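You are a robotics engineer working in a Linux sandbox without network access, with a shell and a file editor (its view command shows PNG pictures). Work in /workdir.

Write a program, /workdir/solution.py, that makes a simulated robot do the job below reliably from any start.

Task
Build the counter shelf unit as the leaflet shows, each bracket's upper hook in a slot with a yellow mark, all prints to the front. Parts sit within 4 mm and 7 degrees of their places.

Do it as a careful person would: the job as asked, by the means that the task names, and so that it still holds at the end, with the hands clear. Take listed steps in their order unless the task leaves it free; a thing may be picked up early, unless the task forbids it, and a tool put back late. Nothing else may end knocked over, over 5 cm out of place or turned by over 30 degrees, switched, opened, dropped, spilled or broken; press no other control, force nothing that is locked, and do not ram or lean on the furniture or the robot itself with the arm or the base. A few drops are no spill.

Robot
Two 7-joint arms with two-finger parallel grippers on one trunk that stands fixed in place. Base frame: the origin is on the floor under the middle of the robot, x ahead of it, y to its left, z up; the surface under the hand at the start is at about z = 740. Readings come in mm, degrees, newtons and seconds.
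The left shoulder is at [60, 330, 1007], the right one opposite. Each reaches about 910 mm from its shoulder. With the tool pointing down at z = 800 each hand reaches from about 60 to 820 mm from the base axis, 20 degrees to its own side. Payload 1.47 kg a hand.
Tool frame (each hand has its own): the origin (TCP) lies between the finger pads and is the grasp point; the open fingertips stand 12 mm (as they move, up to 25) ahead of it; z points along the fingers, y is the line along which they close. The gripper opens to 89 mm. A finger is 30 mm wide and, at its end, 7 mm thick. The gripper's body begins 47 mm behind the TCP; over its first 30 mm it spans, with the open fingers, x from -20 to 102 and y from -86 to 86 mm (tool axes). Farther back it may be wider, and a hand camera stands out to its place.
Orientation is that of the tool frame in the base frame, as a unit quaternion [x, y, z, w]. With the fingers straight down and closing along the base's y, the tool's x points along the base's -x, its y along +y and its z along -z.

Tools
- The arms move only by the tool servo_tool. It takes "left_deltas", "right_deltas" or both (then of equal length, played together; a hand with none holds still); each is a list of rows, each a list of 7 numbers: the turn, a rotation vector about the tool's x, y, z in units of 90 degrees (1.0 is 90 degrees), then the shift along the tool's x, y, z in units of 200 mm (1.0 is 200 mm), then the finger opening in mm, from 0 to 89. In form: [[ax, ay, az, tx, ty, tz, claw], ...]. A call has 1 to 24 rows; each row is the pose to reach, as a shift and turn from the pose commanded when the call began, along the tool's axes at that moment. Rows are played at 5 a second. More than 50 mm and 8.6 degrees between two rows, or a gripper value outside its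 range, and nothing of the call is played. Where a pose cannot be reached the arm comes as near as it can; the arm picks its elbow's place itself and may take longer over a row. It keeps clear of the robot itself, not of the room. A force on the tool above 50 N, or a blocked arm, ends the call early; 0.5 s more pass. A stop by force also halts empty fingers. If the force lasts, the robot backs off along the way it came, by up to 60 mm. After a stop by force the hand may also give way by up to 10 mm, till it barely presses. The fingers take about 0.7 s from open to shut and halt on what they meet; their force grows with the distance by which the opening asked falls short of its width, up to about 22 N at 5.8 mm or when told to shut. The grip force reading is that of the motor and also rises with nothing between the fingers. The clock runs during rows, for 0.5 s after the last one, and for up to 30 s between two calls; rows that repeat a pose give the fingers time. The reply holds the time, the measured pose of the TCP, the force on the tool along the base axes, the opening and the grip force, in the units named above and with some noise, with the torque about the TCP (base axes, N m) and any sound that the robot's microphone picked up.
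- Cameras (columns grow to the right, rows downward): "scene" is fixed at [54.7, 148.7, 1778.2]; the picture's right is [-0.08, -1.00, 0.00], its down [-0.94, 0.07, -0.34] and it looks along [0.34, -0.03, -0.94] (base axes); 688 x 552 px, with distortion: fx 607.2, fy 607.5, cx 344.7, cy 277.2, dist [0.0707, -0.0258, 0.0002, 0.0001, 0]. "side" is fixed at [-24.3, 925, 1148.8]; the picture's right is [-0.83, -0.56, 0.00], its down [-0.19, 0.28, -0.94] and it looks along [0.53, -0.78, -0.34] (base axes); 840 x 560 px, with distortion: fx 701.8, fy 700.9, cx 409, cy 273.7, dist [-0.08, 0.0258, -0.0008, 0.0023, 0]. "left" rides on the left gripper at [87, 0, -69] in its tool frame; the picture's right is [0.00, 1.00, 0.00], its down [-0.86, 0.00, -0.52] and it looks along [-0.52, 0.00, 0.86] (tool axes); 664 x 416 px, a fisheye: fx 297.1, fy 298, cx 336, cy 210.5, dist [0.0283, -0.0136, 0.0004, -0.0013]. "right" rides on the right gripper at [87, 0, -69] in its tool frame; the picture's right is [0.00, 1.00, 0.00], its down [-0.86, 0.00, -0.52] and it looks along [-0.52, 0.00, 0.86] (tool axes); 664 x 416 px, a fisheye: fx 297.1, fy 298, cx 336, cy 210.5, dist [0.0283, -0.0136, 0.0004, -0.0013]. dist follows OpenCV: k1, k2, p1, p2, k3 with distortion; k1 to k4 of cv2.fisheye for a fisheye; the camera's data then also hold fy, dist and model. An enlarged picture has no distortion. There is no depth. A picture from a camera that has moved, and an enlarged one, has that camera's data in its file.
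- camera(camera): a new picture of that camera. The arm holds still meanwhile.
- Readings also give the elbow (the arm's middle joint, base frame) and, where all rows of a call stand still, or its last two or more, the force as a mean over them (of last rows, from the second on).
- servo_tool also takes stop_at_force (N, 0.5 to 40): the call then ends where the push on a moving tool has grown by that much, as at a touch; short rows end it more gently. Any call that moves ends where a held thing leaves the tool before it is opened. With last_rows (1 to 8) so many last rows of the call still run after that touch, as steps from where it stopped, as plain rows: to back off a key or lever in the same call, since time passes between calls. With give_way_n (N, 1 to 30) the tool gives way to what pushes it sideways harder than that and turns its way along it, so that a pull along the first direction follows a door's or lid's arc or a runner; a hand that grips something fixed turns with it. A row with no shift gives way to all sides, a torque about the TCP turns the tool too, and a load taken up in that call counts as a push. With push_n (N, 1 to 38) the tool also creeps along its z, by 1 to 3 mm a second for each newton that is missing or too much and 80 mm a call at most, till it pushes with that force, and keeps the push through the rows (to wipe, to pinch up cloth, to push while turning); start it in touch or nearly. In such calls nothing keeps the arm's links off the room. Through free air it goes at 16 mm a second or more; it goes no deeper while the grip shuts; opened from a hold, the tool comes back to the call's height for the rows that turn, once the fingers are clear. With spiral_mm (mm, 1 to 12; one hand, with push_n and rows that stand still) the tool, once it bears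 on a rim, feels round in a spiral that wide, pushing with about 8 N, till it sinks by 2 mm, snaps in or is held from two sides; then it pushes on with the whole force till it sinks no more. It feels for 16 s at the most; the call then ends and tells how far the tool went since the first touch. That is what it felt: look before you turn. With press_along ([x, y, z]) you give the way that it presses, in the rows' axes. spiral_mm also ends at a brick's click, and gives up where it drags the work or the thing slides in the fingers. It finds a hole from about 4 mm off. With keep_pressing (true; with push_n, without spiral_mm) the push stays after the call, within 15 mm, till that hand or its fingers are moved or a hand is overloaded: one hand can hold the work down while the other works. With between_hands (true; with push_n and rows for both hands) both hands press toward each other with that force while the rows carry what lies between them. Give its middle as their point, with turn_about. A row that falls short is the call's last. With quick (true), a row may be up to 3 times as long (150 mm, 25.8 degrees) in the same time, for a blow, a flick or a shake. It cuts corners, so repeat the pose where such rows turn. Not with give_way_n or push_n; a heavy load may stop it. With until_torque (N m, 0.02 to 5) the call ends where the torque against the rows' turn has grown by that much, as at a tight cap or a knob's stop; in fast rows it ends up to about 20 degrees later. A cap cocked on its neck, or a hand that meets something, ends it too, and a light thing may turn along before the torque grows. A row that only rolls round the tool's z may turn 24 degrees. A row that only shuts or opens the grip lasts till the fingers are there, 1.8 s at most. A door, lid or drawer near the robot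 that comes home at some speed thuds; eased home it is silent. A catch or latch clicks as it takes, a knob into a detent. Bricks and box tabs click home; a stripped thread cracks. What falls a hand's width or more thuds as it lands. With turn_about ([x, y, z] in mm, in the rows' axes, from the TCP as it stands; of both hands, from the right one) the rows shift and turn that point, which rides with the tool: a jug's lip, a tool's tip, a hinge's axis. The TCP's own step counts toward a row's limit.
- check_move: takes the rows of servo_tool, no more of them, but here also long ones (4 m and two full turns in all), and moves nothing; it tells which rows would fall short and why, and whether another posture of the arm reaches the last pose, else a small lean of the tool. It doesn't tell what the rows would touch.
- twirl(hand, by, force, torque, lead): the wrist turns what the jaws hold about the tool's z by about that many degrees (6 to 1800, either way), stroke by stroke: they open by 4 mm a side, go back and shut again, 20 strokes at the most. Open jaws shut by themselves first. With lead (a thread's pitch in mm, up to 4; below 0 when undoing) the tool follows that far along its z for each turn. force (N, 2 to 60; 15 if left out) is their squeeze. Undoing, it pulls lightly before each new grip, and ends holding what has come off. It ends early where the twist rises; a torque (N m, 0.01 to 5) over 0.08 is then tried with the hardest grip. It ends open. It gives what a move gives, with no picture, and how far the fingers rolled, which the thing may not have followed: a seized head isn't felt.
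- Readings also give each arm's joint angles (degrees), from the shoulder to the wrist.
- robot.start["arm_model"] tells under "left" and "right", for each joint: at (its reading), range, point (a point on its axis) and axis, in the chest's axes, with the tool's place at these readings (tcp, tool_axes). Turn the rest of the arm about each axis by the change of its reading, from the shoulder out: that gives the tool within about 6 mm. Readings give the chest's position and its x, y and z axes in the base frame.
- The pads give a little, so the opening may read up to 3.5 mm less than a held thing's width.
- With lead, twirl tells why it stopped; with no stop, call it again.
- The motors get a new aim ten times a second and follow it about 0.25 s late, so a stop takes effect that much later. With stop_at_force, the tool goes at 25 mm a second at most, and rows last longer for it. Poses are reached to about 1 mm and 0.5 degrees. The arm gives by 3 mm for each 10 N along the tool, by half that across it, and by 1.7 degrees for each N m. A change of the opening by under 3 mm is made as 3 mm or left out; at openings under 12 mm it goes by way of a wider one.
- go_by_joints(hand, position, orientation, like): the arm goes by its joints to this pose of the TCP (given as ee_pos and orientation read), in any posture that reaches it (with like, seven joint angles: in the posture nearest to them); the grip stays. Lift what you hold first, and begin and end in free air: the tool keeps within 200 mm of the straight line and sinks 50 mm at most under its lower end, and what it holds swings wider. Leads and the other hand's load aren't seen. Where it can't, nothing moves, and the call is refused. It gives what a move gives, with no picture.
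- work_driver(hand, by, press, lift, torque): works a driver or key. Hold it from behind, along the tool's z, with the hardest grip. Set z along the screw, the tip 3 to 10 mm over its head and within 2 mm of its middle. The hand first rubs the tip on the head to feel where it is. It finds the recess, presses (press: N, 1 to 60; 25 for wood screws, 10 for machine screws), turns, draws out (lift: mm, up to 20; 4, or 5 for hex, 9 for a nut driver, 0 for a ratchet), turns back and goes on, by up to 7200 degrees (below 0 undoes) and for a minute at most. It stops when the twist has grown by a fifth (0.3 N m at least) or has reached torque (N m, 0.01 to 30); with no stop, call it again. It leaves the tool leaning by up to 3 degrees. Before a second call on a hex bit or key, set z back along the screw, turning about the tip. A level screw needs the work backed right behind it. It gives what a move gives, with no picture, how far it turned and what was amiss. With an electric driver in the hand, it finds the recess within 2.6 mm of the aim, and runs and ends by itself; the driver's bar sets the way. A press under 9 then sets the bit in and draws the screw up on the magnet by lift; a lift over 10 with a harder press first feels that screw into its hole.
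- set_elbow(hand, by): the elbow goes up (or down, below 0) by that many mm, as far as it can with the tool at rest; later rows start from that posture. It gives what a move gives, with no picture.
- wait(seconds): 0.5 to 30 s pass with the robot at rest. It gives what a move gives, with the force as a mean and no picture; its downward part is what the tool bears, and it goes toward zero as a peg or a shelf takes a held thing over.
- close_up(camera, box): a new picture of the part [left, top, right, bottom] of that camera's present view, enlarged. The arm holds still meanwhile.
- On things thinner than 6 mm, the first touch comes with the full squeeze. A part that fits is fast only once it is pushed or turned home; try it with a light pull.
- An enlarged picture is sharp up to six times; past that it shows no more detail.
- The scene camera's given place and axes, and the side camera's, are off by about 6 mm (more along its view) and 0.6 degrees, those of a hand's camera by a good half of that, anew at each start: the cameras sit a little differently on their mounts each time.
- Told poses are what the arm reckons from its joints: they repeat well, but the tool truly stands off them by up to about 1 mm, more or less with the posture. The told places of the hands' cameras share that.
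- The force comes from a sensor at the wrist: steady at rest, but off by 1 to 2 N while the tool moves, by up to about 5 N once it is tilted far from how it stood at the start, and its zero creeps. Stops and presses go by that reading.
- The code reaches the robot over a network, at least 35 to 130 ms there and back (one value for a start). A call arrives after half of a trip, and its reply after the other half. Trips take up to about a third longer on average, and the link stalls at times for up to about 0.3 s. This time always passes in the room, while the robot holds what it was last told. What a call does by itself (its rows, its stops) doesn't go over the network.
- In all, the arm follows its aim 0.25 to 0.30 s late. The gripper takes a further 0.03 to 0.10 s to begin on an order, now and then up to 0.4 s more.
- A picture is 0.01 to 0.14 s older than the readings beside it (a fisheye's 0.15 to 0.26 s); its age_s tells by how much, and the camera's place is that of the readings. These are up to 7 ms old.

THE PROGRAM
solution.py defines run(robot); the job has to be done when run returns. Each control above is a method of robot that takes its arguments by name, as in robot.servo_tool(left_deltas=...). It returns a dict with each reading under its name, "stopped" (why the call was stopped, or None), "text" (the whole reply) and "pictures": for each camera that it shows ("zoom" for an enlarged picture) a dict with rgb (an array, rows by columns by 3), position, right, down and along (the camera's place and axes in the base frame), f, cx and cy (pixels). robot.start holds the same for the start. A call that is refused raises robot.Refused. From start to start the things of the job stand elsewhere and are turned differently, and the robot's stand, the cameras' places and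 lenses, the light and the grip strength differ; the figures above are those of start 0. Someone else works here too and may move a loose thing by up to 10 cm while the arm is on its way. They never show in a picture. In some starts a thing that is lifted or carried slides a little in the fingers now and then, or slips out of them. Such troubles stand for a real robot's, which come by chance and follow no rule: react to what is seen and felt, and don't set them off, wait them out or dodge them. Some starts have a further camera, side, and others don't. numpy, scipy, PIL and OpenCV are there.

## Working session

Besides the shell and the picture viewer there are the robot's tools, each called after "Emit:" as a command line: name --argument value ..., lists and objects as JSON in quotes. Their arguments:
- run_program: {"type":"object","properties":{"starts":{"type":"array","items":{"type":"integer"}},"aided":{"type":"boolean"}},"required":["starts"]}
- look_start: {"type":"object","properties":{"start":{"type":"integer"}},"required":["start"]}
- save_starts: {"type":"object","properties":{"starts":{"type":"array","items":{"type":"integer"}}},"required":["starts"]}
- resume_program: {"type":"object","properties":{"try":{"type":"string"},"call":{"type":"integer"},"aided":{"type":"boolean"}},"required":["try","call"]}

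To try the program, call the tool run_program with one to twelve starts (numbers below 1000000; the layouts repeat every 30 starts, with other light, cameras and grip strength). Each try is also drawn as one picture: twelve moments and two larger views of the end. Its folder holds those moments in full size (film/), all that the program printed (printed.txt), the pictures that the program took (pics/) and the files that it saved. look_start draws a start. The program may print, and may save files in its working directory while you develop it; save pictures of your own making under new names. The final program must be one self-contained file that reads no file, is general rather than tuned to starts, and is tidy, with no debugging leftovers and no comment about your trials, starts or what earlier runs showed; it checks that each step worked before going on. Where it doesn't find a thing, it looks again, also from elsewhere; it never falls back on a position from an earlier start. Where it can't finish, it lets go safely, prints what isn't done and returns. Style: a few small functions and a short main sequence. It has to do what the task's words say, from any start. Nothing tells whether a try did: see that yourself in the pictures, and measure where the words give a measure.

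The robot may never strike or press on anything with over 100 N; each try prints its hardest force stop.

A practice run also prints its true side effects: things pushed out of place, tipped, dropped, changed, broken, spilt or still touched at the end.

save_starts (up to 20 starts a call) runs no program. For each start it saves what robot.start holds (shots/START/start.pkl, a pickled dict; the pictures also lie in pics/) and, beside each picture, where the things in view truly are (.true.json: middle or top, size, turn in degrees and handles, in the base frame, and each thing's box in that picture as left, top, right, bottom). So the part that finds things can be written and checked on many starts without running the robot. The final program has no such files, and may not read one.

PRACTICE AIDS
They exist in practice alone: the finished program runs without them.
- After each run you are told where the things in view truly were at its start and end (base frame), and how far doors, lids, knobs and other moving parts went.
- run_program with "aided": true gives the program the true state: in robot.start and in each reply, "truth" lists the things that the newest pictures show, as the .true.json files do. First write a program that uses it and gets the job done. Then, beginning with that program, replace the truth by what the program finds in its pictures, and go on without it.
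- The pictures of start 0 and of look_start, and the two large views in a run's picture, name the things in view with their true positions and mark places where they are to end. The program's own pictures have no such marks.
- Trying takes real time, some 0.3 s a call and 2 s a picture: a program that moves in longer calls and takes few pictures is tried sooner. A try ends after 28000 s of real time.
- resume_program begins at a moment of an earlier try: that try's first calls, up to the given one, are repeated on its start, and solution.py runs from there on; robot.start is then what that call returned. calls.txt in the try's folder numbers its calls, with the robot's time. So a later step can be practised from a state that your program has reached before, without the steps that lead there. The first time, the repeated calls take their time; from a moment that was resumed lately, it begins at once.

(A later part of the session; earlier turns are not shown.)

```bash
cd /workdir && wc -l src/* && cat b.sh
```

```text
    74 src/a_head.py
   145 src/b_shapes.py
   184 src/c_fit.py
   190 src/d_hand.py
   128 src/e_plan.py
   324 src/f_find.py
   270 src/g_bench.py
   283 src/h_grasp.py
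   341 src/i_work.py
    64 src/j_job.py
  2003 total
#!/bin/bash
# b.sh x1  -> experiment build; b.sh dev -> full + recorder; b.sh -> final (lines ending in #D dropped)
cd /workdir
if [ -z "$1" ]; then cat src/*.py | grep -v '#D$' > solution.py
elif [ "$1" = dev ]; then cat src/*.py w/rec.py > solution.py
else cat src/*.py w/$1.py w/rec.py > solution.py; fi
python3 -c "import ast;ast.parse(open('/workdir/solution.py').read())"; wc -l solution.py
```

```bash
cd /workdir && cat src/a_head.py src/b_shapes.py src/c_fit.py
```

```text
"""Build the counter shelf unit of the leaflet.

Every part is found with the hand cameras by fitting its edges, taken, carried along a
checked path, felt into its place and looked at again.  Lengths are in mm, angles in degrees.
Poses are 4 x 4 matrices; a part's own x runs along it, y to its back and z up.
"""
import collections
import contextlib
import functools
import itertools
import re

import cv2
import numpy as np
from numpy.linalg import inv, norm
from scipy.optimize import least_squares
from scipy.spatial import KDTree
from scipy.spatial.transform import Rotation

TABLE = 740.0
UP = np.array([0.0, 0.0, 1.0])
FOUND = 0.42            # the share of its edges that a thing must show
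RANDOM = np.random.default_rng(0)


class Trouble(Exception):
    """A step did not work."""


class Lost(Trouble):
    """A thing is not where it was thought to be."""


class Refusal(Trouble):
    """The robot would not make a move."""


# ---------------------------------------------------------------- poses

def pose(x=0.0, y=0.0, z=0.0, rx=0.0, ry=0.0, rz=0.0):
    """A shift and a rotation vector as a matrix."""
    matrix = np.eye(4)
    matrix[:3, :3] = cv2.Rodrigues(np.radians([rx, ry, rz]))[0]
    matrix[:3, 3] = x, y, z
    return matrix


def vector(matrix):
    """The six numbers that pose() takes."""
    return np.r_[matrix[:3, 3], Rotation.from_matrix(matrix[:3, :3]).as_rotvec(degrees=True)]


def frame(origin, axes):
    matrix = np.eye(4)
    matrix[:3, :3] = np.transpose(axes)
    matrix[:3, 3] = origin
    return matrix


def apply(matrix, points):
    return np.asarray(points, float) @ matrix[:3, :3].T + matrix[:3, 3]


def unit(v):
    return v / (norm(v, axis=-1, keepdims=True) + 1e-9)


def heading(v):
    return np.degrees(np.arctan2(v[1], v[0]))


def wrapped(angle):
    return (angle + 180) % 360 - 180


# ---------------------------------------------------------------- shapes

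def box(x, y, z):
    """A box from its three ranges; a single number is a range about zero."""
    return np.transpose([(-r, r) if np.isscalar(r) else sorted(r) for r in (x, y, z)]).astype(float)


def gaps(points, boxes):
    """About how far each point lies outside the nearest of the boxes; below zero inside one."""
    return np.maximum(boxes[:, 0] - points[:, None], points[:, None] - boxes[:, 1]).max(-1).min(-1)


def loop(*corners):
    return [(a, b) for a, b in zip(corners, corners[1:] + corners[:1])]


def rim(x, y, z):
    """The edges of a level rectangle."""
    (x0, y0, _), (x1, y1, _) = box(x, y, 0)
    return loop((x0, y0, z), (x1, y0, z), (x1, y1, z), (x0, y1, z))


def wires(x, y, z):
    """The twelve edges of a box."""
    low, high = rim(x, y, z[0]), rim(x, y, z[1])
    return low + high + [(a[0], b[0]) for a, b in zip(low, high)]


def about(middle, half):
    return middle - half, middle + half


def plate(outline, half):
    """The edges of an upright plate with an outline in x and z."""
    faces = [loop(*[(x, y, z) for x, z in outline]) for y in (-half, half)]
    return faces[0] + faces[1] + [(a[0], b[0]) for a, b in zip(*faces)]


class Shape:
    """Boxes that hide and obstruct, and edges, cut into short pieces, that show in pictures."""

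    def __init__(self, blocks=(), boxes=(), edges=(), piece=3.0):
        self.boxes = np.array([box(*b) for b in (*blocks, *boxes)])
        pieces = []
        for a, b in [*edges, *(e for block in blocks for e in wires(*block))]:
            stops = np.linspace(a, b, max(1, round(norm(np.subtract(b, a)) / piece)) + 1)
            pieces += zip(stops[:-1], stops[1:])
        self.edges = np.array(pieces)
        self.bounds = np.array([self.boxes[:, 0].min(0), self.boxes[:, 1].max(0)])


class Thing:
    """A part of some kind at some pose; match tells how well the pictures bore that out."""

    def __init__(self, kind, place):
        self.kind, self.shape, self.pose = kind, SHAPES[kind], place
        self.match, self.inspected, self.marks = 0.0, False, np.zeros(len(SLOTS))

    def middle(self):
        return apply(self.pose, self.shape.bounds.mean(0))

    def corners(self, margin=0.0):
        return apply(self.pose, list(itertools.product(*(self.shape.bounds + [[-margin], [margin]]).T)))


def fingertip(opening):
    return 25.5 - 13 * (opening / 89) ** 2


def finger_boxes(opening):
    """The fingers and the palm in the tool's frame."""
    tip, gap = fingertip(opening), opening / 2
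    links = [(15.5, gap, 7.5, (tip - 40, tip)), (8, gap, 14, (tip - 40, tip - 9)), (15, gap, 19, (tip - 50, tip - 39)),
             (13, 0.6 * gap, 0.4 * gap + 32, (-47, tip - 48)), (7, gap, 59 - 0.38 * gap, (-75, tip - 57))]
    return np.array([box(27, 51, (-77, -46))]
                    + [box(x, (s * y, s * (y + thick)), z) for x, y, thick, z in links for s in SIDES])


BODY = np.array([box(34, 51, (-150, -77)), box((-59, -34), 18, (-119, -79)), box(42, 42, (-290, -150)),
                 box((73, 103), 22, (-80, -65)), box((73, 110), 22, (-99, -77)), box((34, 85), 12, (-125, -90))])
CAMERA = frame((87, 0, -69), [(0, 1, 0), (-0.8555, 0, -0.5178), (-0.5178, 0, 0.8555)])
POST, POST_TOP, FLOOR = 105.0, 232.0, 8.0       # sockets from the middle, an upright's length, a socket's floor
SLOTS = 60.0 + 22.0 * np.arange(8)              # the slots' middles over an upright's foot
SIDES = (-1, 1)
BRACKET = [(-87.5, 0), (-7.5, 0), (-5.3, -2.2), (-5.3, -6), (0, -6), (0, -7), (7, -7), (9, -9), (9, -19.3),
           (3.5, -19.3), (3.5, -13.8), (0, -13.8), (0, -29), (7, -29), (9, -31), (9, -41.3), (3.5, -41.3),
           (3.5, -35.8), (0, -35.8), (0, -41.8), (-12, -41.8), (-87.5, -12)]


def channel(x, y, floor):
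    """Boxes and edges of a funnel-mouthed channel with the given outer ranges."""
    (x0, y0, _), (x1, y1, _) = box(x, y, 0)
    mouth = floor + 15.6
    slot = rim((x0 + 3.4, x1 - 3.4), (y0 + 3.4, y1 - 3.4), mouth - 3)
    walls = [(x, (y0, y0 + 1)), (x, (y1 - 1, y1)), ((x0, x0 + 1), y), ((x1 - 1, x1), y)]
    return [(x, y, (floor, mouth - 3))] + [(*wall, (floor, mouth)) for wall in walls], rim(x, y, mouth) + slot


def base_shape():
    boxes, edges = channel(99.8, about(-104.9, 5.15), 19.2)
    blocks = [(90, 7.7, (3, 43))] + [(about(s * POST, 14.85), 14.85, (3, 43)) for s in SIDES]
    edges += rim(124.6, (-112.5, -17.4), 19) + [e for s in SIDES for e in rim(about(s * POST, 10.2), 10.2, 43)]
    return Shape(blocks, boxes + [(124.6, (-112.5, -17.4), (0, 19)), (125, (-114, 16), (0, 3))], edges)


def upright_shape():
    lips = [((s * 10, s * 17), (t * 2.4, t * 5), (40, POST_TOP)) for s in SIDES for t in SIDES]
    slots = [e for z in SLOTS for e in loop(*[(x, -10, z + h) for x, h in ((-2.5, -8), (2.5, -8), (2.5, 8), (-2.5, 8))])]
    return Shape([(10, 10, (0, POST_TOP)), *lips], edges=rim(7.35, 7.35, POST_TOP) + slots, piece=4.0)


def shelf_shape():
    boxes, edges = [(111.4, 45.8, (0, 14.6))], []
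    for x, y in [(99.8, (-45.8, -36))] + [(about(s * 35, 5.05), (-36, 41)) for s in SIDES]:
        boxes, edges = (a + b for a, b in zip((boxes, edges), channel(x, y, 14.5)))
    edges += [((s * 111.4, -45.8, 0), (s * 111.4, 45.8, 0)) for s in SIDES] + rim(111.4, 45.8, 14.6)
    return Shape([(99.9, (42.9, 45.9), (14.6, 33.8))], boxes, edges)


def header_shape():
    feet = [(about(s * POST, r), r, z) for s in SIDES for r, z in ((10, (12, 17)), (6.5, (0, 12)))]
    return Shape([(120, 2, (17, 72)), *feet])


def leaflet_shape():
    """An A3 sheet that leans back by 30 degrees, with the lines between its pictures."""
    def spot(x, up):
        return x, up * 0.5, up * 0.866

    edges = [(spot(x, 17), spot(x, 273)) for x in (-200, -100, 0, 100, 200)]
    edges += [(spot(-200, up), spot(200, up)) for up in (17, 102, 188, 273)]
    edges += loop(spot(-210, 8), spot(210, 8), spot(210, 305), spot(-210, 305))
    return Shape((), [(210, (up * 0.5 + 1, 155), (0, up * 0.866)) for up in range(20, 310, 15)], edges, 12.0)


SHAPES = {
    "leaflet": leaflet_shape(), "plate rack": Shape([(150.3, 105, (0, 17.5))], piece=6.0),
    "small rack": Shape([(126, 57.7, (0, 22))], piece=6.0), "holder": Shape([(122.2, 25, (0, 18.3))], piece=6.0),
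    "base": base_shape(), "upright": upright_shape(), "shelf": shelf_shape(), "header": header_shape(),
    "fence": Shape([(94.5, 1.5, (0, 30))]), "panel": Shape([(93.5, 1.5, (0, 97))]), "divider": Shape([(33, 1.5, (0, 40))], piece=2.0),
    "bracket": Shape(edges=plate(BRACKET, 1.5), piece=2.0, boxes=[
        ((x, -5.3), 1.5, (z, 0)) for x, z in ((-87.5, -12), (-68, -19.5), (-49, -27), (-30, -34.5))]
        + [((-12, 0), 1.5, (-41.8, -6)), ((0, 9), 1.5, (-19.3, -7)), ((0, 9), 1.5, (-41.3, -29))]),
}

# ---------------------------------------------------------------- pictures and edge fitting

class View:
    """A picture of a hand camera.  Blocks are the poses and boxes of whatever the hands put in its way."""

    def __init__(self, picture, hand, tool, blocks):
        self.picture, self.hand, self.tool, self.blocks = picture, hand, tool, blocks

    def rgb(self):
        return cv2.GaussianBlur(self.picture["rgb"].astype(np.float32), (0, 0), 0.7)

    def camera(self, mount=None):
        """The camera's pose, corrected for how it really sits on the hand."""
        return self.tool @ CAMERA @ pose(*(self.hand.mount if mount is None else mount))

    def project(self, points, mount=None):
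        return pixels(self.picture, apply(inv(self.camera(mount)), points))

    def sees(self, points, things):
        """Which points lie in the picture, hidden neither by the things nor by the hand."""
        camera = self.camera()
        local = apply(inv(camera), points)
        size = np.array(self.picture["rgb"].shape[1::-1])
        spots = pixels(self.picture, local)
        seen = (unit(local)[:, 2] > 0.48) & ((spots > 4) & (spots < size - 5)).all(1)
        for place, boxes in [(t.pose, t.shape.boxes) for t in things] + self.blocks:
            back = inv(place)
            seen[seen] = ~crosses(apply(back, camera[:3, 3]), apply(back, points[seen]), boxes)
        return seen

    def sample(self, image, spots):
        spots = spots.astype(np.float32)
        return cv2.remap(image, spots[..., 0], spots[..., 1], cv2.INTER_LINEAR, None, cv2.BORDER_REPLICATE)


def pixels(lens, local):
    """Where points in the camera's own axes lie in its picture."""
    flat = local[..., :2] / np.maximum(local[..., 2:], 1e-3)
    if lens.get("model") == "fisheye":
        radius = norm(flat, axis=-1, keepdims=True) + 1e-9
        angle = np.arctan(radius)
        flat = flat / radius * angle * np.polyval([*lens["dist"][::-1], 1], angle ** 2)
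    return flat * [lens["f"], lens.get("fy", lens["f"])] + [lens["cx"], lens["cy"]]


def crosses(eye, points, boxes):
    """Whether the line from the eye to each point passes through one of the boxes."""
    enter, leave = 0, 1
    for rays, low, high in zip((points - eye + 1e-9).T, (boxes[:, 0] + 0.15 - eye).T, (boxes[:, 1] - 0.15 - eye).T):
        low, high = low[:, None] / rays, high[:, None] / rays
        enter, leave = np.maximum(enter, np.minimum(low, high)), np.minimum(leave, np.maximum(low, high))
    return (enter < leave).any(0)


class Probe:
    """The edges that a picture shows across the visible edges of a thing's model."""

    def __init__(self, view, thing, others, spread):
        ends = apply(thing.pose, thing.shape.edges)
        seen = view.sees(ends.mean(1), [thing, *others])
        span = np.diff(view.project(ends), axis=1)[:, 0]
        keep = np.flatnonzero(seen & (norm(span, axis=1) > 0.8))
        keep = keep[np.linspace(0, len(keep) - 1, min(len(keep), 500)).astype(int)]
        self.view, self.count, self.points = view, len(keep), thing.shape.edges[keep].mean(1)
        self.normals = unit(span[keep]) @ [[0, 1], [-1, 0]]
        self.spots = view.project(apply(thing.pose, self.points))
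        self.slopes = np.stack([self.moved(thing.pose @ pose(*step)) for step in np.eye(6) * 0.1], 1) * 10
        if self.count:
            self.scale = np.median(norm(self.slopes[:, :3], axis=1))
            self.reach = int(np.clip(2.8 * norm(self.slopes * spread, axis=1).max(), 8, 150))
            self.find_edges(span[keep])

    def moved(self, place):
        """How far each model point moves across its edge, in pixels."""
        return ((self.view.project(apply(place, self.points)) - self.spots) * self.normals).sum(1)

    def find_edges(self, span):
        steps = np.arange(-self.reach - 2, self.reach + 3)[:, None]
        lines = self.spots[:, None] + steps * self.normals[:, None]
        along = unit(span) * np.clip(norm(span, axis=1), 6, 16)[:, None]
        rgb = np.stack([self.view.sample(self.view.rgb, lines + k * along[:, None]) for k in np.linspace(-0.5, 0.5, 5)])
        change = rgb[:, :, 2:] - rgb[:, :, :-2]
        change = (norm(change.mean(0), axis=-1) - 0.5 * norm(change.std(0), axis=-1)).clip(0)
        before, here, after = change[:, :-2], change[:, 1:-1], change[:, 2:]
        contrast = here / (rgb.mean((0, 3))[:, 2:-2] + 30)
        peak = (here > before) & (here >= after) & (contrast > 0.012)
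        self.strength = np.where(peak, contrast / (contrast + 0.08), 0).astype(np.float32)
        self.offset = steps[2:-2, 0] + np.where(peak, (after - before) / (2 * (2 * here - before - after) + 1e-9), 0)

    def score(self, steps, slack):
        """For each of many small steps of the thing, how well its edges then lie on the picture's."""
        width = max(0.8, slack * self.scale)
        near = self.strength.copy()
        for k in range(1, min(int(2.5 * width) + 1, self.reach)):
            faded = self.strength * np.exp(-0.5 * (k / width) ** 2)
            near[:, k:] = np.maximum(near[:, k:], faded[:, :-k])
            near[:, :-k] = np.maximum(near[:, :-k], faded[:, k:])
        near -= 0.7 * cv2.blur(near, (int(10 * width) | 1, 1))
        columns = np.float32(self.slopes) @ np.float32(steps.T) + np.float32(self.reach)
        rows = np.repeat(np.arange(self.count, dtype=np.float32)[:, None], len(steps), 1)
        return np.float32(self.share) @ cv2.remap(near, columns, rows, cv2.INTER_NEAREST, None, cv2.BORDER_REPLICATE)

    def nearest(self, expected, slack):
        """The offset of the edge that best answers each model point, and its weight."""
        width = max(0.9, slack * self.scale)
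        merit = self.strength * np.exp(-0.5 * ((self.offset - expected[:, None]) / width) ** 2)
        best = np.arange(self.count), merit.argmax(1)
        return self.offset[best], merit[best]


def weigh(probes, spread):
    """Share out the say among the model points: more to those that few others can stand in for."""
    slopes = np.vstack([p.slopes / p.scale for p in probes]) * spread
    leverage = (slopes @ inv(slopes.T @ slopes + 2 * np.eye(6)) * slopes).sum(1)
    shares = np.minimum(leverage, 0.2) + 2 / len(leverage)
    for p, share in zip(probes, np.split(shares / shares.sum(), np.cumsum([p.count for p in probes]))):
        p.share = share


def search(probes, prior, spread):
    """The step of the thing, within about the spread of the prior step, that suits the pictures best."""
    slopes = np.vstack([p.slopes * spread / p.scale * np.sqrt(p.share)[:, None] for p in probes])
    _, sway, axes = np.linalg.svd(slopes, full_matrices=False)
    expected = axes @ (prior / spread)
    steps, slack = RANDOM.normal(size=(2000, 6)) + expected, max(0.25 * sway[0], 0.8)
    steps[:100] = 0
    while True:
        merit = sum(p.score(steps @ axes * spread, slack) for p in probes) - 0.004 * ((steps - expected) ** 2).sum(1)
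        best = steps[np.argsort(-merit)[:50]]
        if slack < 0.2:
            return best[0] @ axes * spread
        dice = RANDOM.random((1000, 6))
        noise = np.where(dice < 0.08, 1.3, (dice < 0.4) * np.minimum(slack / (sway + 1e-6), 0.5))
        steps = np.vstack([best, np.repeat(best, 20, 0) + RANDOM.normal(size=(1000, 6)) * noise])
        slack *= 0.75


def settle(probes, prior, spread):
    """Least squares on the nearest edges; prior is the step that leads back to the expected state."""
    step = np.zeros(len(spread))
    for slack in (0.6, 0.5, 0.4, 0.3, 0.3, 0.3):
        matrix, right = np.diag(spread ** -2.0), prior / spread ** 2
        for p in probes:
            offset, weight = p.nearest(p.slopes @ step, slack)
            weight = 0.15 * weight / (0.5 + 0.4 * p.scale) ** 2
            matrix, right = matrix + (p.slopes.T * weight) @ p.slopes, right + p.slopes.T @ (weight * offset)
        step = np.linalg.solve(matrix, right)
    return step


def fit(thing, views, others, spread):
    """A copy of the thing, moved onto its edges in the views, with the share of them that were found."""
    spread = np.maximum(np.array(spread, float), 1e-3)
    found = Thing(thing.kind, thing.pose)
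    for method, reach in ((search, spread), (search, spread), (settle, spread.clip(0, 0.5)), (settle, spread.clip(0, 0.5))):
        probes = [p for p in (Probe(view, found, others, reach) for view in views) if p.count >= 6]
        if not probes:
            return found
        weigh(probes, spread)
        step = method(probes, vector(inv(found.pose) @ thing.pose), spread)
        found.pose = found.pose @ pose(*step)
    found.match = float(sum(p.nearest(p.slopes @ step, 0.4)[1] @ p.share for p in probes))
    return found


def calibrate(hand, base, views, others):
    """Fit the seat of a hand's camera together with the pose of the base, which lies level on the table."""
    level = pose(*base.pose[:2, 3], TABLE, rz=heading(base.pose[:2, 0]))
    points, state = apply(inv(base.pose), base.corners()), np.zeros(12)
    spread = np.array([10, 10, 1, 0.1, 0.1, 3, 3.5, 3.5, 4, 0.35, 0.35, 0.35])

    def misfit(state):
        corners = apply(level @ pose(*state[:6]), points)
        errors = [(view.project(corners, state[6:]) - spot) / view.picture["f"] / 0.004 for view, spot in zip(views, spots)]
        return np.r_[np.ravel([e / np.sqrt(1 + norm(e) / 2) for e in errors]), state / spread]

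    base.pose = level
    for shift, turn, tries in ((12, 1.0, 3), (5, 0.7, 2), (2, 0.4, 1)):
        fits = [[fit(base, [view], others, (shift, shift, 0.4 * shift, 0.4, 0.4, turn)) for _ in range(tries)] for view in views]
        spots = [view.project(max(found, key=lambda t: t.match).corners()) for view, found in zip(views, fits)]
        state = least_squares(misfit, state).x
        base.pose, hand.mount = level @ pose(*state[:6]), state[6:]
```

```bash
cd /workdir && cat src/d_hand.py src/e_plan.py
```

```text
# ---------------------------------------------------------------- the hands

def tool_pose(position, camera_side, lean=0.0):
    """Fingers down, the camera toward a compass angle; lean swings the fingers toward the camera's side."""
    return pose(*position, rz=camera_side) @ pose(ry=-lean) @ pose(rx=180)


class Turn:
    """The way from one orientation to another: the fingers swing the short way as the tool spins, by whole turns more if asked."""

    def __init__(self, start, goal, turns=0):
        *_, z, w = Rotation.from_matrix(start[:3, :3].T @ goal[:3, :3]).as_quat()
        self.start, self.twist = start, wrapped(2 * np.degrees(np.arctan2(z, w))) + 360 * turns
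        self.swing = vector(inv(start) @ goal @ pose(rz=-self.twist))[3:]
        self.angle = np.hypot(self.twist, norm(self.swing))

    def path(self, stops, step):
        """Poses along straight lines between stops, each a position and a share of the turn."""
        rows = []
        for a, b in zip(stops, stops[1:]):
            count = int(max(norm(b[:3] - a[:3]) / step, abs(b[3] - a[3]) * self.angle / 7.5)) + 1
            rows += list(np.linspace(a, b, count + 1)[1:])
        rows = np.array(rows)
        turned = (Rotation.from_rotvec(rows[:, 3:] * self.swing, degrees=True)
                  * Rotation.from_rotvec(rows[:, 3:] * [0, 0, self.twist], degrees=True))
        path = np.tile(np.eye(4), (len(rows), 1, 1))
        path[:, :3, :3], path[:, :3, 3] = self.start[:3, :3] @ turned.as_matrix(), rows[:, :3]
        return path


def glide(start, goal, step=45.0, turns=0):
    return Turn(start, goal, turns).path([np.r_[start[:3, 3], 0], np.r_[goal[:3, 3], 1]], step)


class Hand:
    """One arm with its gripper and camera."""

    POSTURE = [15, -7, -52, 87, -6, 92, 2]      # the joints at home: out to the side and high up

    def __init__(self, robot, name):
        self.robot, self.name = robot, name
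        self.side = 1 if name == "left" else -1
        self.chest, self.model = frame(robot.start["chest position"], robot.start["chest axes"]), robot.start["arm_model"][name]
        self.shoulder, self.lens = apply(self.chest, self.model["point"][0]), robot.start["pictures"][name]
        self.mount, self.claw, self.load, self.grasp = np.zeros(6), 89.0, None, None
        self.home = self.reckon(self.POSTURE)
        self.mate, self.shunned = None, []
        self.read(robot.start)

    def call(self, control, **arguments):
        try:
            reply = getattr(self.robot, control)(**arguments)
        except self.robot.Refused as refusal:
            raise Refusal(f"the robot refused: {refusal}") from None
        for hand in sorted((self, self.mate), key=lambda h: bool(h.load)):
            hand.read(reply)

    def read(self, reply):
        reading = {key[len(self.name) + 1:]: value for key, value in reply.items() if key.startswith(self.name)}
        self.pose = frame(reading["ee_pos"], Rotation.from_quat(reading["orientation"]).as_matrix().T)
        self.force, self.opening = np.array(reading["force"]), reading["opening"]
        self.joints, self.elbow, self.stopped = reading["joint angles"], reading["elbow"], reply["stopped"]
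        if self.load and (self.opening < self.grasp.width / 2 or "left the tool" in (self.stopped or "")):
            kind, self.load = self.load.kind, None
            raise Lost(f"the {kind} slipped from the fingers")

    def reckon(self, joints):
        """The tool's pose at the given joint angles."""
        place = self.chest
        for point, axis, angle in zip(self.model["point"], self.model["axis"], np.subtract(joints, self.model["at"])):
            place = place @ pose(*point, *np.multiply(axis, angle)) @ inv(pose(*point))
        return place @ frame(self.model["tcp"], self.model["tool_axes"])

    def posture(self, path):
        """For each pose, with the elbow up: wrist, elbow, stretch of the arm, and the wrist's bend, spin and roll."""
        path = np.reshape(path, (-1, 4, 4))
        along = path[:, :3, 2]
        heel = path[:, :3, 3] - 247 * along - self.shoulder
        forearm = unit(heel)
        for _ in range(3):
            out = unit(forearm - (forearm * along).sum(1, keepdims=True) * along)
            wrist = heel - 76 * out
            stretch, ahead = norm(wrist, axis=1, keepdims=True), unit(wrist)
            above = unit(UP - ahead[:, 2:] * ahead)
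            slope = np.arccos(np.clip((stretch ** 2 + 351 ** 2 - 298 ** 2) / (2 * 351 * stretch), -1, 1))
            forearm = np.cos(slope + 0.22) * ahead - np.sin(slope + 0.22) * above
        elbow = wrist - 351 * (np.cos(slope) * ahead - np.sin(slope) * above)
        bend = np.degrees(np.arccos((forearm * along).sum(1).clip(-1, 1)))
        spin = np.degrees(np.arctan2((out * path[:, :3, 1]).sum(1), (out * path[:, :3, 0]).sum(1)))
        roll = np.degrees(np.arccos((unit(np.cross(forearm, along)) * np.cross(above, ahead)).sum(1).clip(-1, 1)))
        return wrist + self.shoulder, elbow + self.shoulder, stretch[:, 0], bend, spin, roll

    def rows(self, path):
        steps = [vector(inv(self.pose) @ p) for p in path]
        return {self.name + "_deltas": [[*(s[3:] / 90), *(s[:3] / 200), self.claw] for s in steps]}

    def can_follow(self, path):
        """Whether the arm, from the posture that it is in, would keep near a path."""
        with contextlib.suppress(self.robot.Refused):
            text = self.robot.check_move(**self.rows(path[::-1][::len(path) // 24 + 1][::-1]))["text"]
            if "short" in text: print("   check", text[:150], self.joints)  #D
            return all(float(mm) < 15 for mm in re.findall(r"short by ([\d.]+) mm", text))
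        return False

    def play(self, path, claw=None, **options):
        """Go through the poses; False if the robot stopped or fell short."""
        self.claw = self.claw if claw is None else claw
        for first in range(0, len(path), 24):
            self.call("servo_tool", **self.rows(path[first:first + 24]), **options)
            short = vector(inv(self.pose) @ path[first:first + 24][-1])
            if self.stopped or norm(short[:3]) > 4 or norm(short[3:]) > 1:
                return False
        return True

    def move(self, goal, step=45.0, **options):
        return self.play(glide(self.pose, goal, step), **options)

    def shift(self, by, step=45.0, **options):
        return self.move(pose(*by) @ self.pose, step, **options)

    def pick_way(self, path):
        """Go through the poses one at a time, as long as the arm keeps near them."""
        for goal in path:
            arrived = self.move(goal)
            if self.stopped or norm((goal - self.pose)[:3, 3]) > 15:
                break
        return arrived

    def close_in(self, goal, point=(0, 0, 0), tolerance=0.3):
        """Correct the pose until a point in the tool's frame is where the goal puts it."""
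        for attempt in range(7):
            off = apply(goal, point) - apply(self.pose, point)
            if attempt < 2 and norm(vector(inv(goal) @ self.pose)[3:]) > 0.4:
                self.move(goal, 5, stop_at_force=15)
            elif norm(off) > tolerance:
                self.shift(off, 5, stop_at_force=15)
            else:
                break
            if self.stopped:
                raise Trouble("the hand has met something")
        if norm(apply(goal, point) - apply(self.pose, point)) > 3:
            raise Trouble("the arm cannot get there")

    def held(self):
        """What the hand holds, in the base frame."""
        return [Thing(self.load.kind, self.pose @ self.load.pose)] if self.load else []

    def points(self):
        """The skin of the hand and of what it holds, in the tool's frame."""
        if not self.load:
            return bare_hand(self.claw)
        return np.vstack([bare_hand(self.grasp.width), apply(self.load.pose, skin(self.load.shape.boxes))])

    def grip(self, claw):
        self.play([self.pose] * 2, claw)

    def raise_elbow(self):
        _, elbow, _, _, spin, _ = self.posture(self.pose)
        if elbow[0, 2] - self.elbow[2] > 35 and abs(spin[0]) < 155:
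            self.call("set_elbow", hand=self.name, by=float(elbow[0, 2] - self.elbow[2]))

    def swing(self, joints):
        """Go to a posture by the joints, if the robot finds a way there."""
        goal = self.reckon(joints)
        with contextlib.suppress(Refusal):
            self.call("go_by_joints", hand=self.name, position=goal[:3, 3].tolist(),
                      orientation=Rotation.from_matrix(goal[:3, :3]).as_quat().tolist(), like=joints.tolist())

    def look(self, at=None):
        """A picture at rest: the whole view, or a close-up that takes in the given points."""
        self.call("wait", seconds=0.5)
        if at is None:
            picture = self.robot.camera(camera=self.name)["pictures"][self.name]
        else:
            size = np.array(self.lens["rgb"].shape[1::-1])
            spots = pixels(self.lens, apply(inv(self.pose @ CAMERA @ pose(*self.mount)), at))
            low, high = np.clip(spots.min(0) - 6, 0, size), np.clip(spots.max(0) + 6, 0, size)
            half = np.minimum(max(50, (high - low).max() / 2), size / 2)
            middle = np.clip((low + high) / 2, half, size - half)
            frame_box = [int(v) for v in (*(middle - half), *(middle + half))]
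            picture = self.robot.close_up(camera=self.name, box=frame_box)["pictures"]["zoom"]
        return self.view(self.pose, picture)

    def view(self, tool, picture=None):
        """The view from a pose, past the hand's own fingers and load and past the other hand."""
        blocks = [(tool, finger_boxes(self.opening))] + ([(tool @ self.load.pose, self.load.shape.boxes)] if self.load else [])
        blocks.append((self.mate.pose, np.vstack([BODY, finger_boxes(self.mate.opening)])))
        return View(picture or self.lens, self, tool, blocks)


# ---------------------------------------------------------------- keeping clear

def skin(boxes, spacing=9.0):
    """Points all over the faces of the boxes."""
    points = []
    for low, high in boxes:
        axes = [np.linspace(a, b, int((b - a) / spacing) + 2) for a, b in zip(low, high)]
        grid = np.stack(np.meshgrid(*axes), -1).reshape(-1, 3)
        points.append(grid[((grid == low) | (grid == high)).any(1)])
    return np.vstack(points)


LIMB = skin([box(42, 42, 42)], 14)


class Relief:
    """How high the things stand over each spot of the table, widened by a few margins."""

    MARGINS, CELL, CORNER = (0, 3, 10, 24), 2.0, np.array([-100.0, -900.0])

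    def __init__(self, things, area, floor, afloat):
        """Outside the area, where nothing is known, the margins stand tall.  Afloat are points in the air."""
        blocks = [apply(t.pose, list(itertools.product(*block.T))) for t in things for block in t.shape.boxes]
        heights, known = np.full((900, 650), TABLE, np.float32), np.zeros((900, 650), np.uint8)
        for corners in sorted(blocks, key=lambda c: c[:, 2].max()):
            cv2.fillConvexPoly(heights, self.outline(corners), float(corners[:, 2].max()))
        cv2.fillConvexPoly(known, self.outline(area), 1)
        feared = np.float32(np.maximum(heights, np.where(cv2.dilate(known, np.ones((61, 61))), floor, max(floor, TABLE + 170))))
        self.layers = np.stack([heights] + [cv2.dilate(feared, cv2.getStructuringElement(cv2.MORPH_ELLIPSE, (m | 1, m | 1))) + m
                                            for m in self.MARGINS[1:]])
        self.afloat = None if afloat is None else KDTree(afloat)
        self.brink = min((corners[:, 0].min() for corners in blocks), default=0)

    def outline(self, points):
        return cv2.convexHull(np.rint((points[:, :2] - self.CORNER) / self.CELL).astype(np.int32))

    def headroom(self, points):
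        """For each margin, how high the points are above it."""
        x, y = np.moveaxis(np.rint((points[..., :2] - self.CORNER) / self.CELL).astype(int), -1, 0)
        return points[..., 2] - self.layers[:, y.clip(0, 899), x.clip(0, 649)]

    def crowding(self, points):
        """For each row of points, how many of the margins it breaks."""
        broken = (self.headroom(points) < 0).any(-1)
        if self.afloat:
            broken |= self.afloat.query(points, distance_upper_bound=40)[0].min(-1) < np.c_[list(self.MARGINS)] + 10
        return broken.sum(0)


@functools.cache
def bare_hand(claw, spared=4):
    """The skin of a hand and the plane on which its pads shut, without so much of the fingertips."""
    fingers = skin([*finger_boxes(claw), box(15, 0, (-20, fingertip(claw)))], 7)
    return np.vstack([skin(BODY), fingers[fingers[:, 2] < fingertip(claw) - spared]])


def strain(hand, path):
    """How awkward the poses are for the arm: 0 easy, 1 just possible."""
    wrist, _, stretch, bend, _, roll = hand.posture(path)
    path = np.reshape(path, (-1, 4, 4))
    links = np.stack([wrist, *(path[:, :3, 3] - back * path[:, :3, 2] for back in (80, 247))])
    gap = norm(links[..., :2] - hand.shoulder[:2] * [1, -1], axis=-1).min(0)
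    return np.max([(stretch - 560) / 78, (215 - stretch) / 50, (45 - bend) / 25, (bend - 130) / 25, (roll - 55) / 60,
                   (260 - gap) / 60, 0 * gap], 0)


def skeleton(hand, path):
    """For each pose, points along the arm from the shoulder to the fingers."""
    path = np.reshape(path, (-1, 4, 4))
    wrist, elbow = hand.posture(path)[:2]
    joints = np.stack([0 * wrist + hand.shoulder, elbow, wrist, path[:, :3, 3] - 247 * path[:, :3, 2], path[:, :3, 3]], 1)
    return np.concatenate([joints[:, 1:] + share * (joints[:, :-1] - joints[:, 1:]) for share in (0, 0.25, 0.5, 0.75)], 1)


def arm_gap(hand, path, mate_path):
    """For each pose, how near the arm comes to the other arm at any of that one's poses."""
    return norm(skeleton(hand, path)[:, :, None] - skeleton(hand.mate, mate_path).reshape(-1, 3), axis=-1).min((1, 2))


def crowding(hand, path, points, relief):
    """How many margins the hand and the forearm break at each pose."""
    path = np.reshape(path, (-1, 4, 4))
    wrist, elbow = hand.posture(path)[:2]
    limb = np.concatenate([(wrist + k * (elbow - wrist))[:, None] + LIMB for k in (0, 0.2, 0.4)], 1)
    body = points @ path[:, :3, :3].transpose(0, 2, 1) + path[:, None, :3, 3]
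    return relief.crowding(np.concatenate([body, limb], 1))


def winding(hand, path):
    """The wrist's spin along a path that starts where the hand is."""
    spin = np.unwrap(hand.posture([hand.pose, *path])[4], period=360)
    return spin + 360 * np.round((hand.side * hand.joints[6] - spin[0]) / 360)


def route(hand, goal, relief):
    """A short path to the goal that the arm can follow, clear of all things; a load is kept well over the table."""
    points, ends = hand.points(), (np.r_[hand.pose[:3, 3], 0], np.r_[goal[:3, 3], 1])
    turn = min((Turn(hand.pose, goal, k) for k in (0, -1, 1)),
               key=lambda t: max(abs(winding(hand, t.path(ends, 45))[-1]), 185))
    limit = max(1.0, *strain(hand, [hand.pose, goal])) + 0.03
    berth = min(220, *arm_gap(hand, [hand.pose, goal], hand.mate.pose)) - 5

    def cost(stops):
        path = turn.path([ends[0], *stops, ends[1]], 22)
        spin = np.abs(winding(hand, path))
        awkward = (strain(hand, path) - limit).clip(0).sum() + (spin - max(185, spin[0], spin[-1])).clip(0).sum() / 20
        awkward += (berth - arm_gap(hand, path, hand.mate.pose)).clip(0).sum() / 50
        broken = crowding(hand, path, points, relief)
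        broken[0] = min(broken[0], 2)
        risky = np.array([0, 40, 400, 2000 if broken[-1] == 3 else 1e4, 1e4])[broken] + 0.3 * bool(hand.load) * (relief.brink + 110 - path[:, 0, 3]).clip(0)
        return 22 * len(path) + risky.sum() + (1e4 + 1e3 * awkward) * (awkward > 0)

    top = max(ends[0][2], ends[1][2])
    tries = [np.array([[*ends[0][:2], top + up, 0], [*ends[1][:2], top + up, 1]]) for up in (0, 40, 90, 160, 240)]
    tries = [np.linspace(*ends, 4)[1:3]] + tries
    ranked = sorted(((cost(stops), k) for k, stops in enumerate(tries)))
    for attempt in range(400):
        best = tries[ranked[0][1]]
        if ranked[0][0] < 22 * len(turn.path([ends[0], *best, ends[1]], 22)) + 100 + 5 * attempt:
            break
        stops = tries[ranked[RANDOM.integers(min(4, len(ranked)))][1]]
        stops = stops + RANDOM.normal(size=(2, 4)) * [1, 1, 0.6, 0.004] * RANDOM.choice([15, 50, 120])
        tries.append(stops.clip([180, -620, TABLE, 0], [900, 640, 1300, 1]))
        ranked = sorted(ranked + [(cost(tries[-1]), len(tries) - 1)])
    if ranked[0][0] >= 1e4:
        raise Trouble("no free path")
    return turn.path([ends[0], *tries[ranked[0][1]], ends[1]], 45)
```

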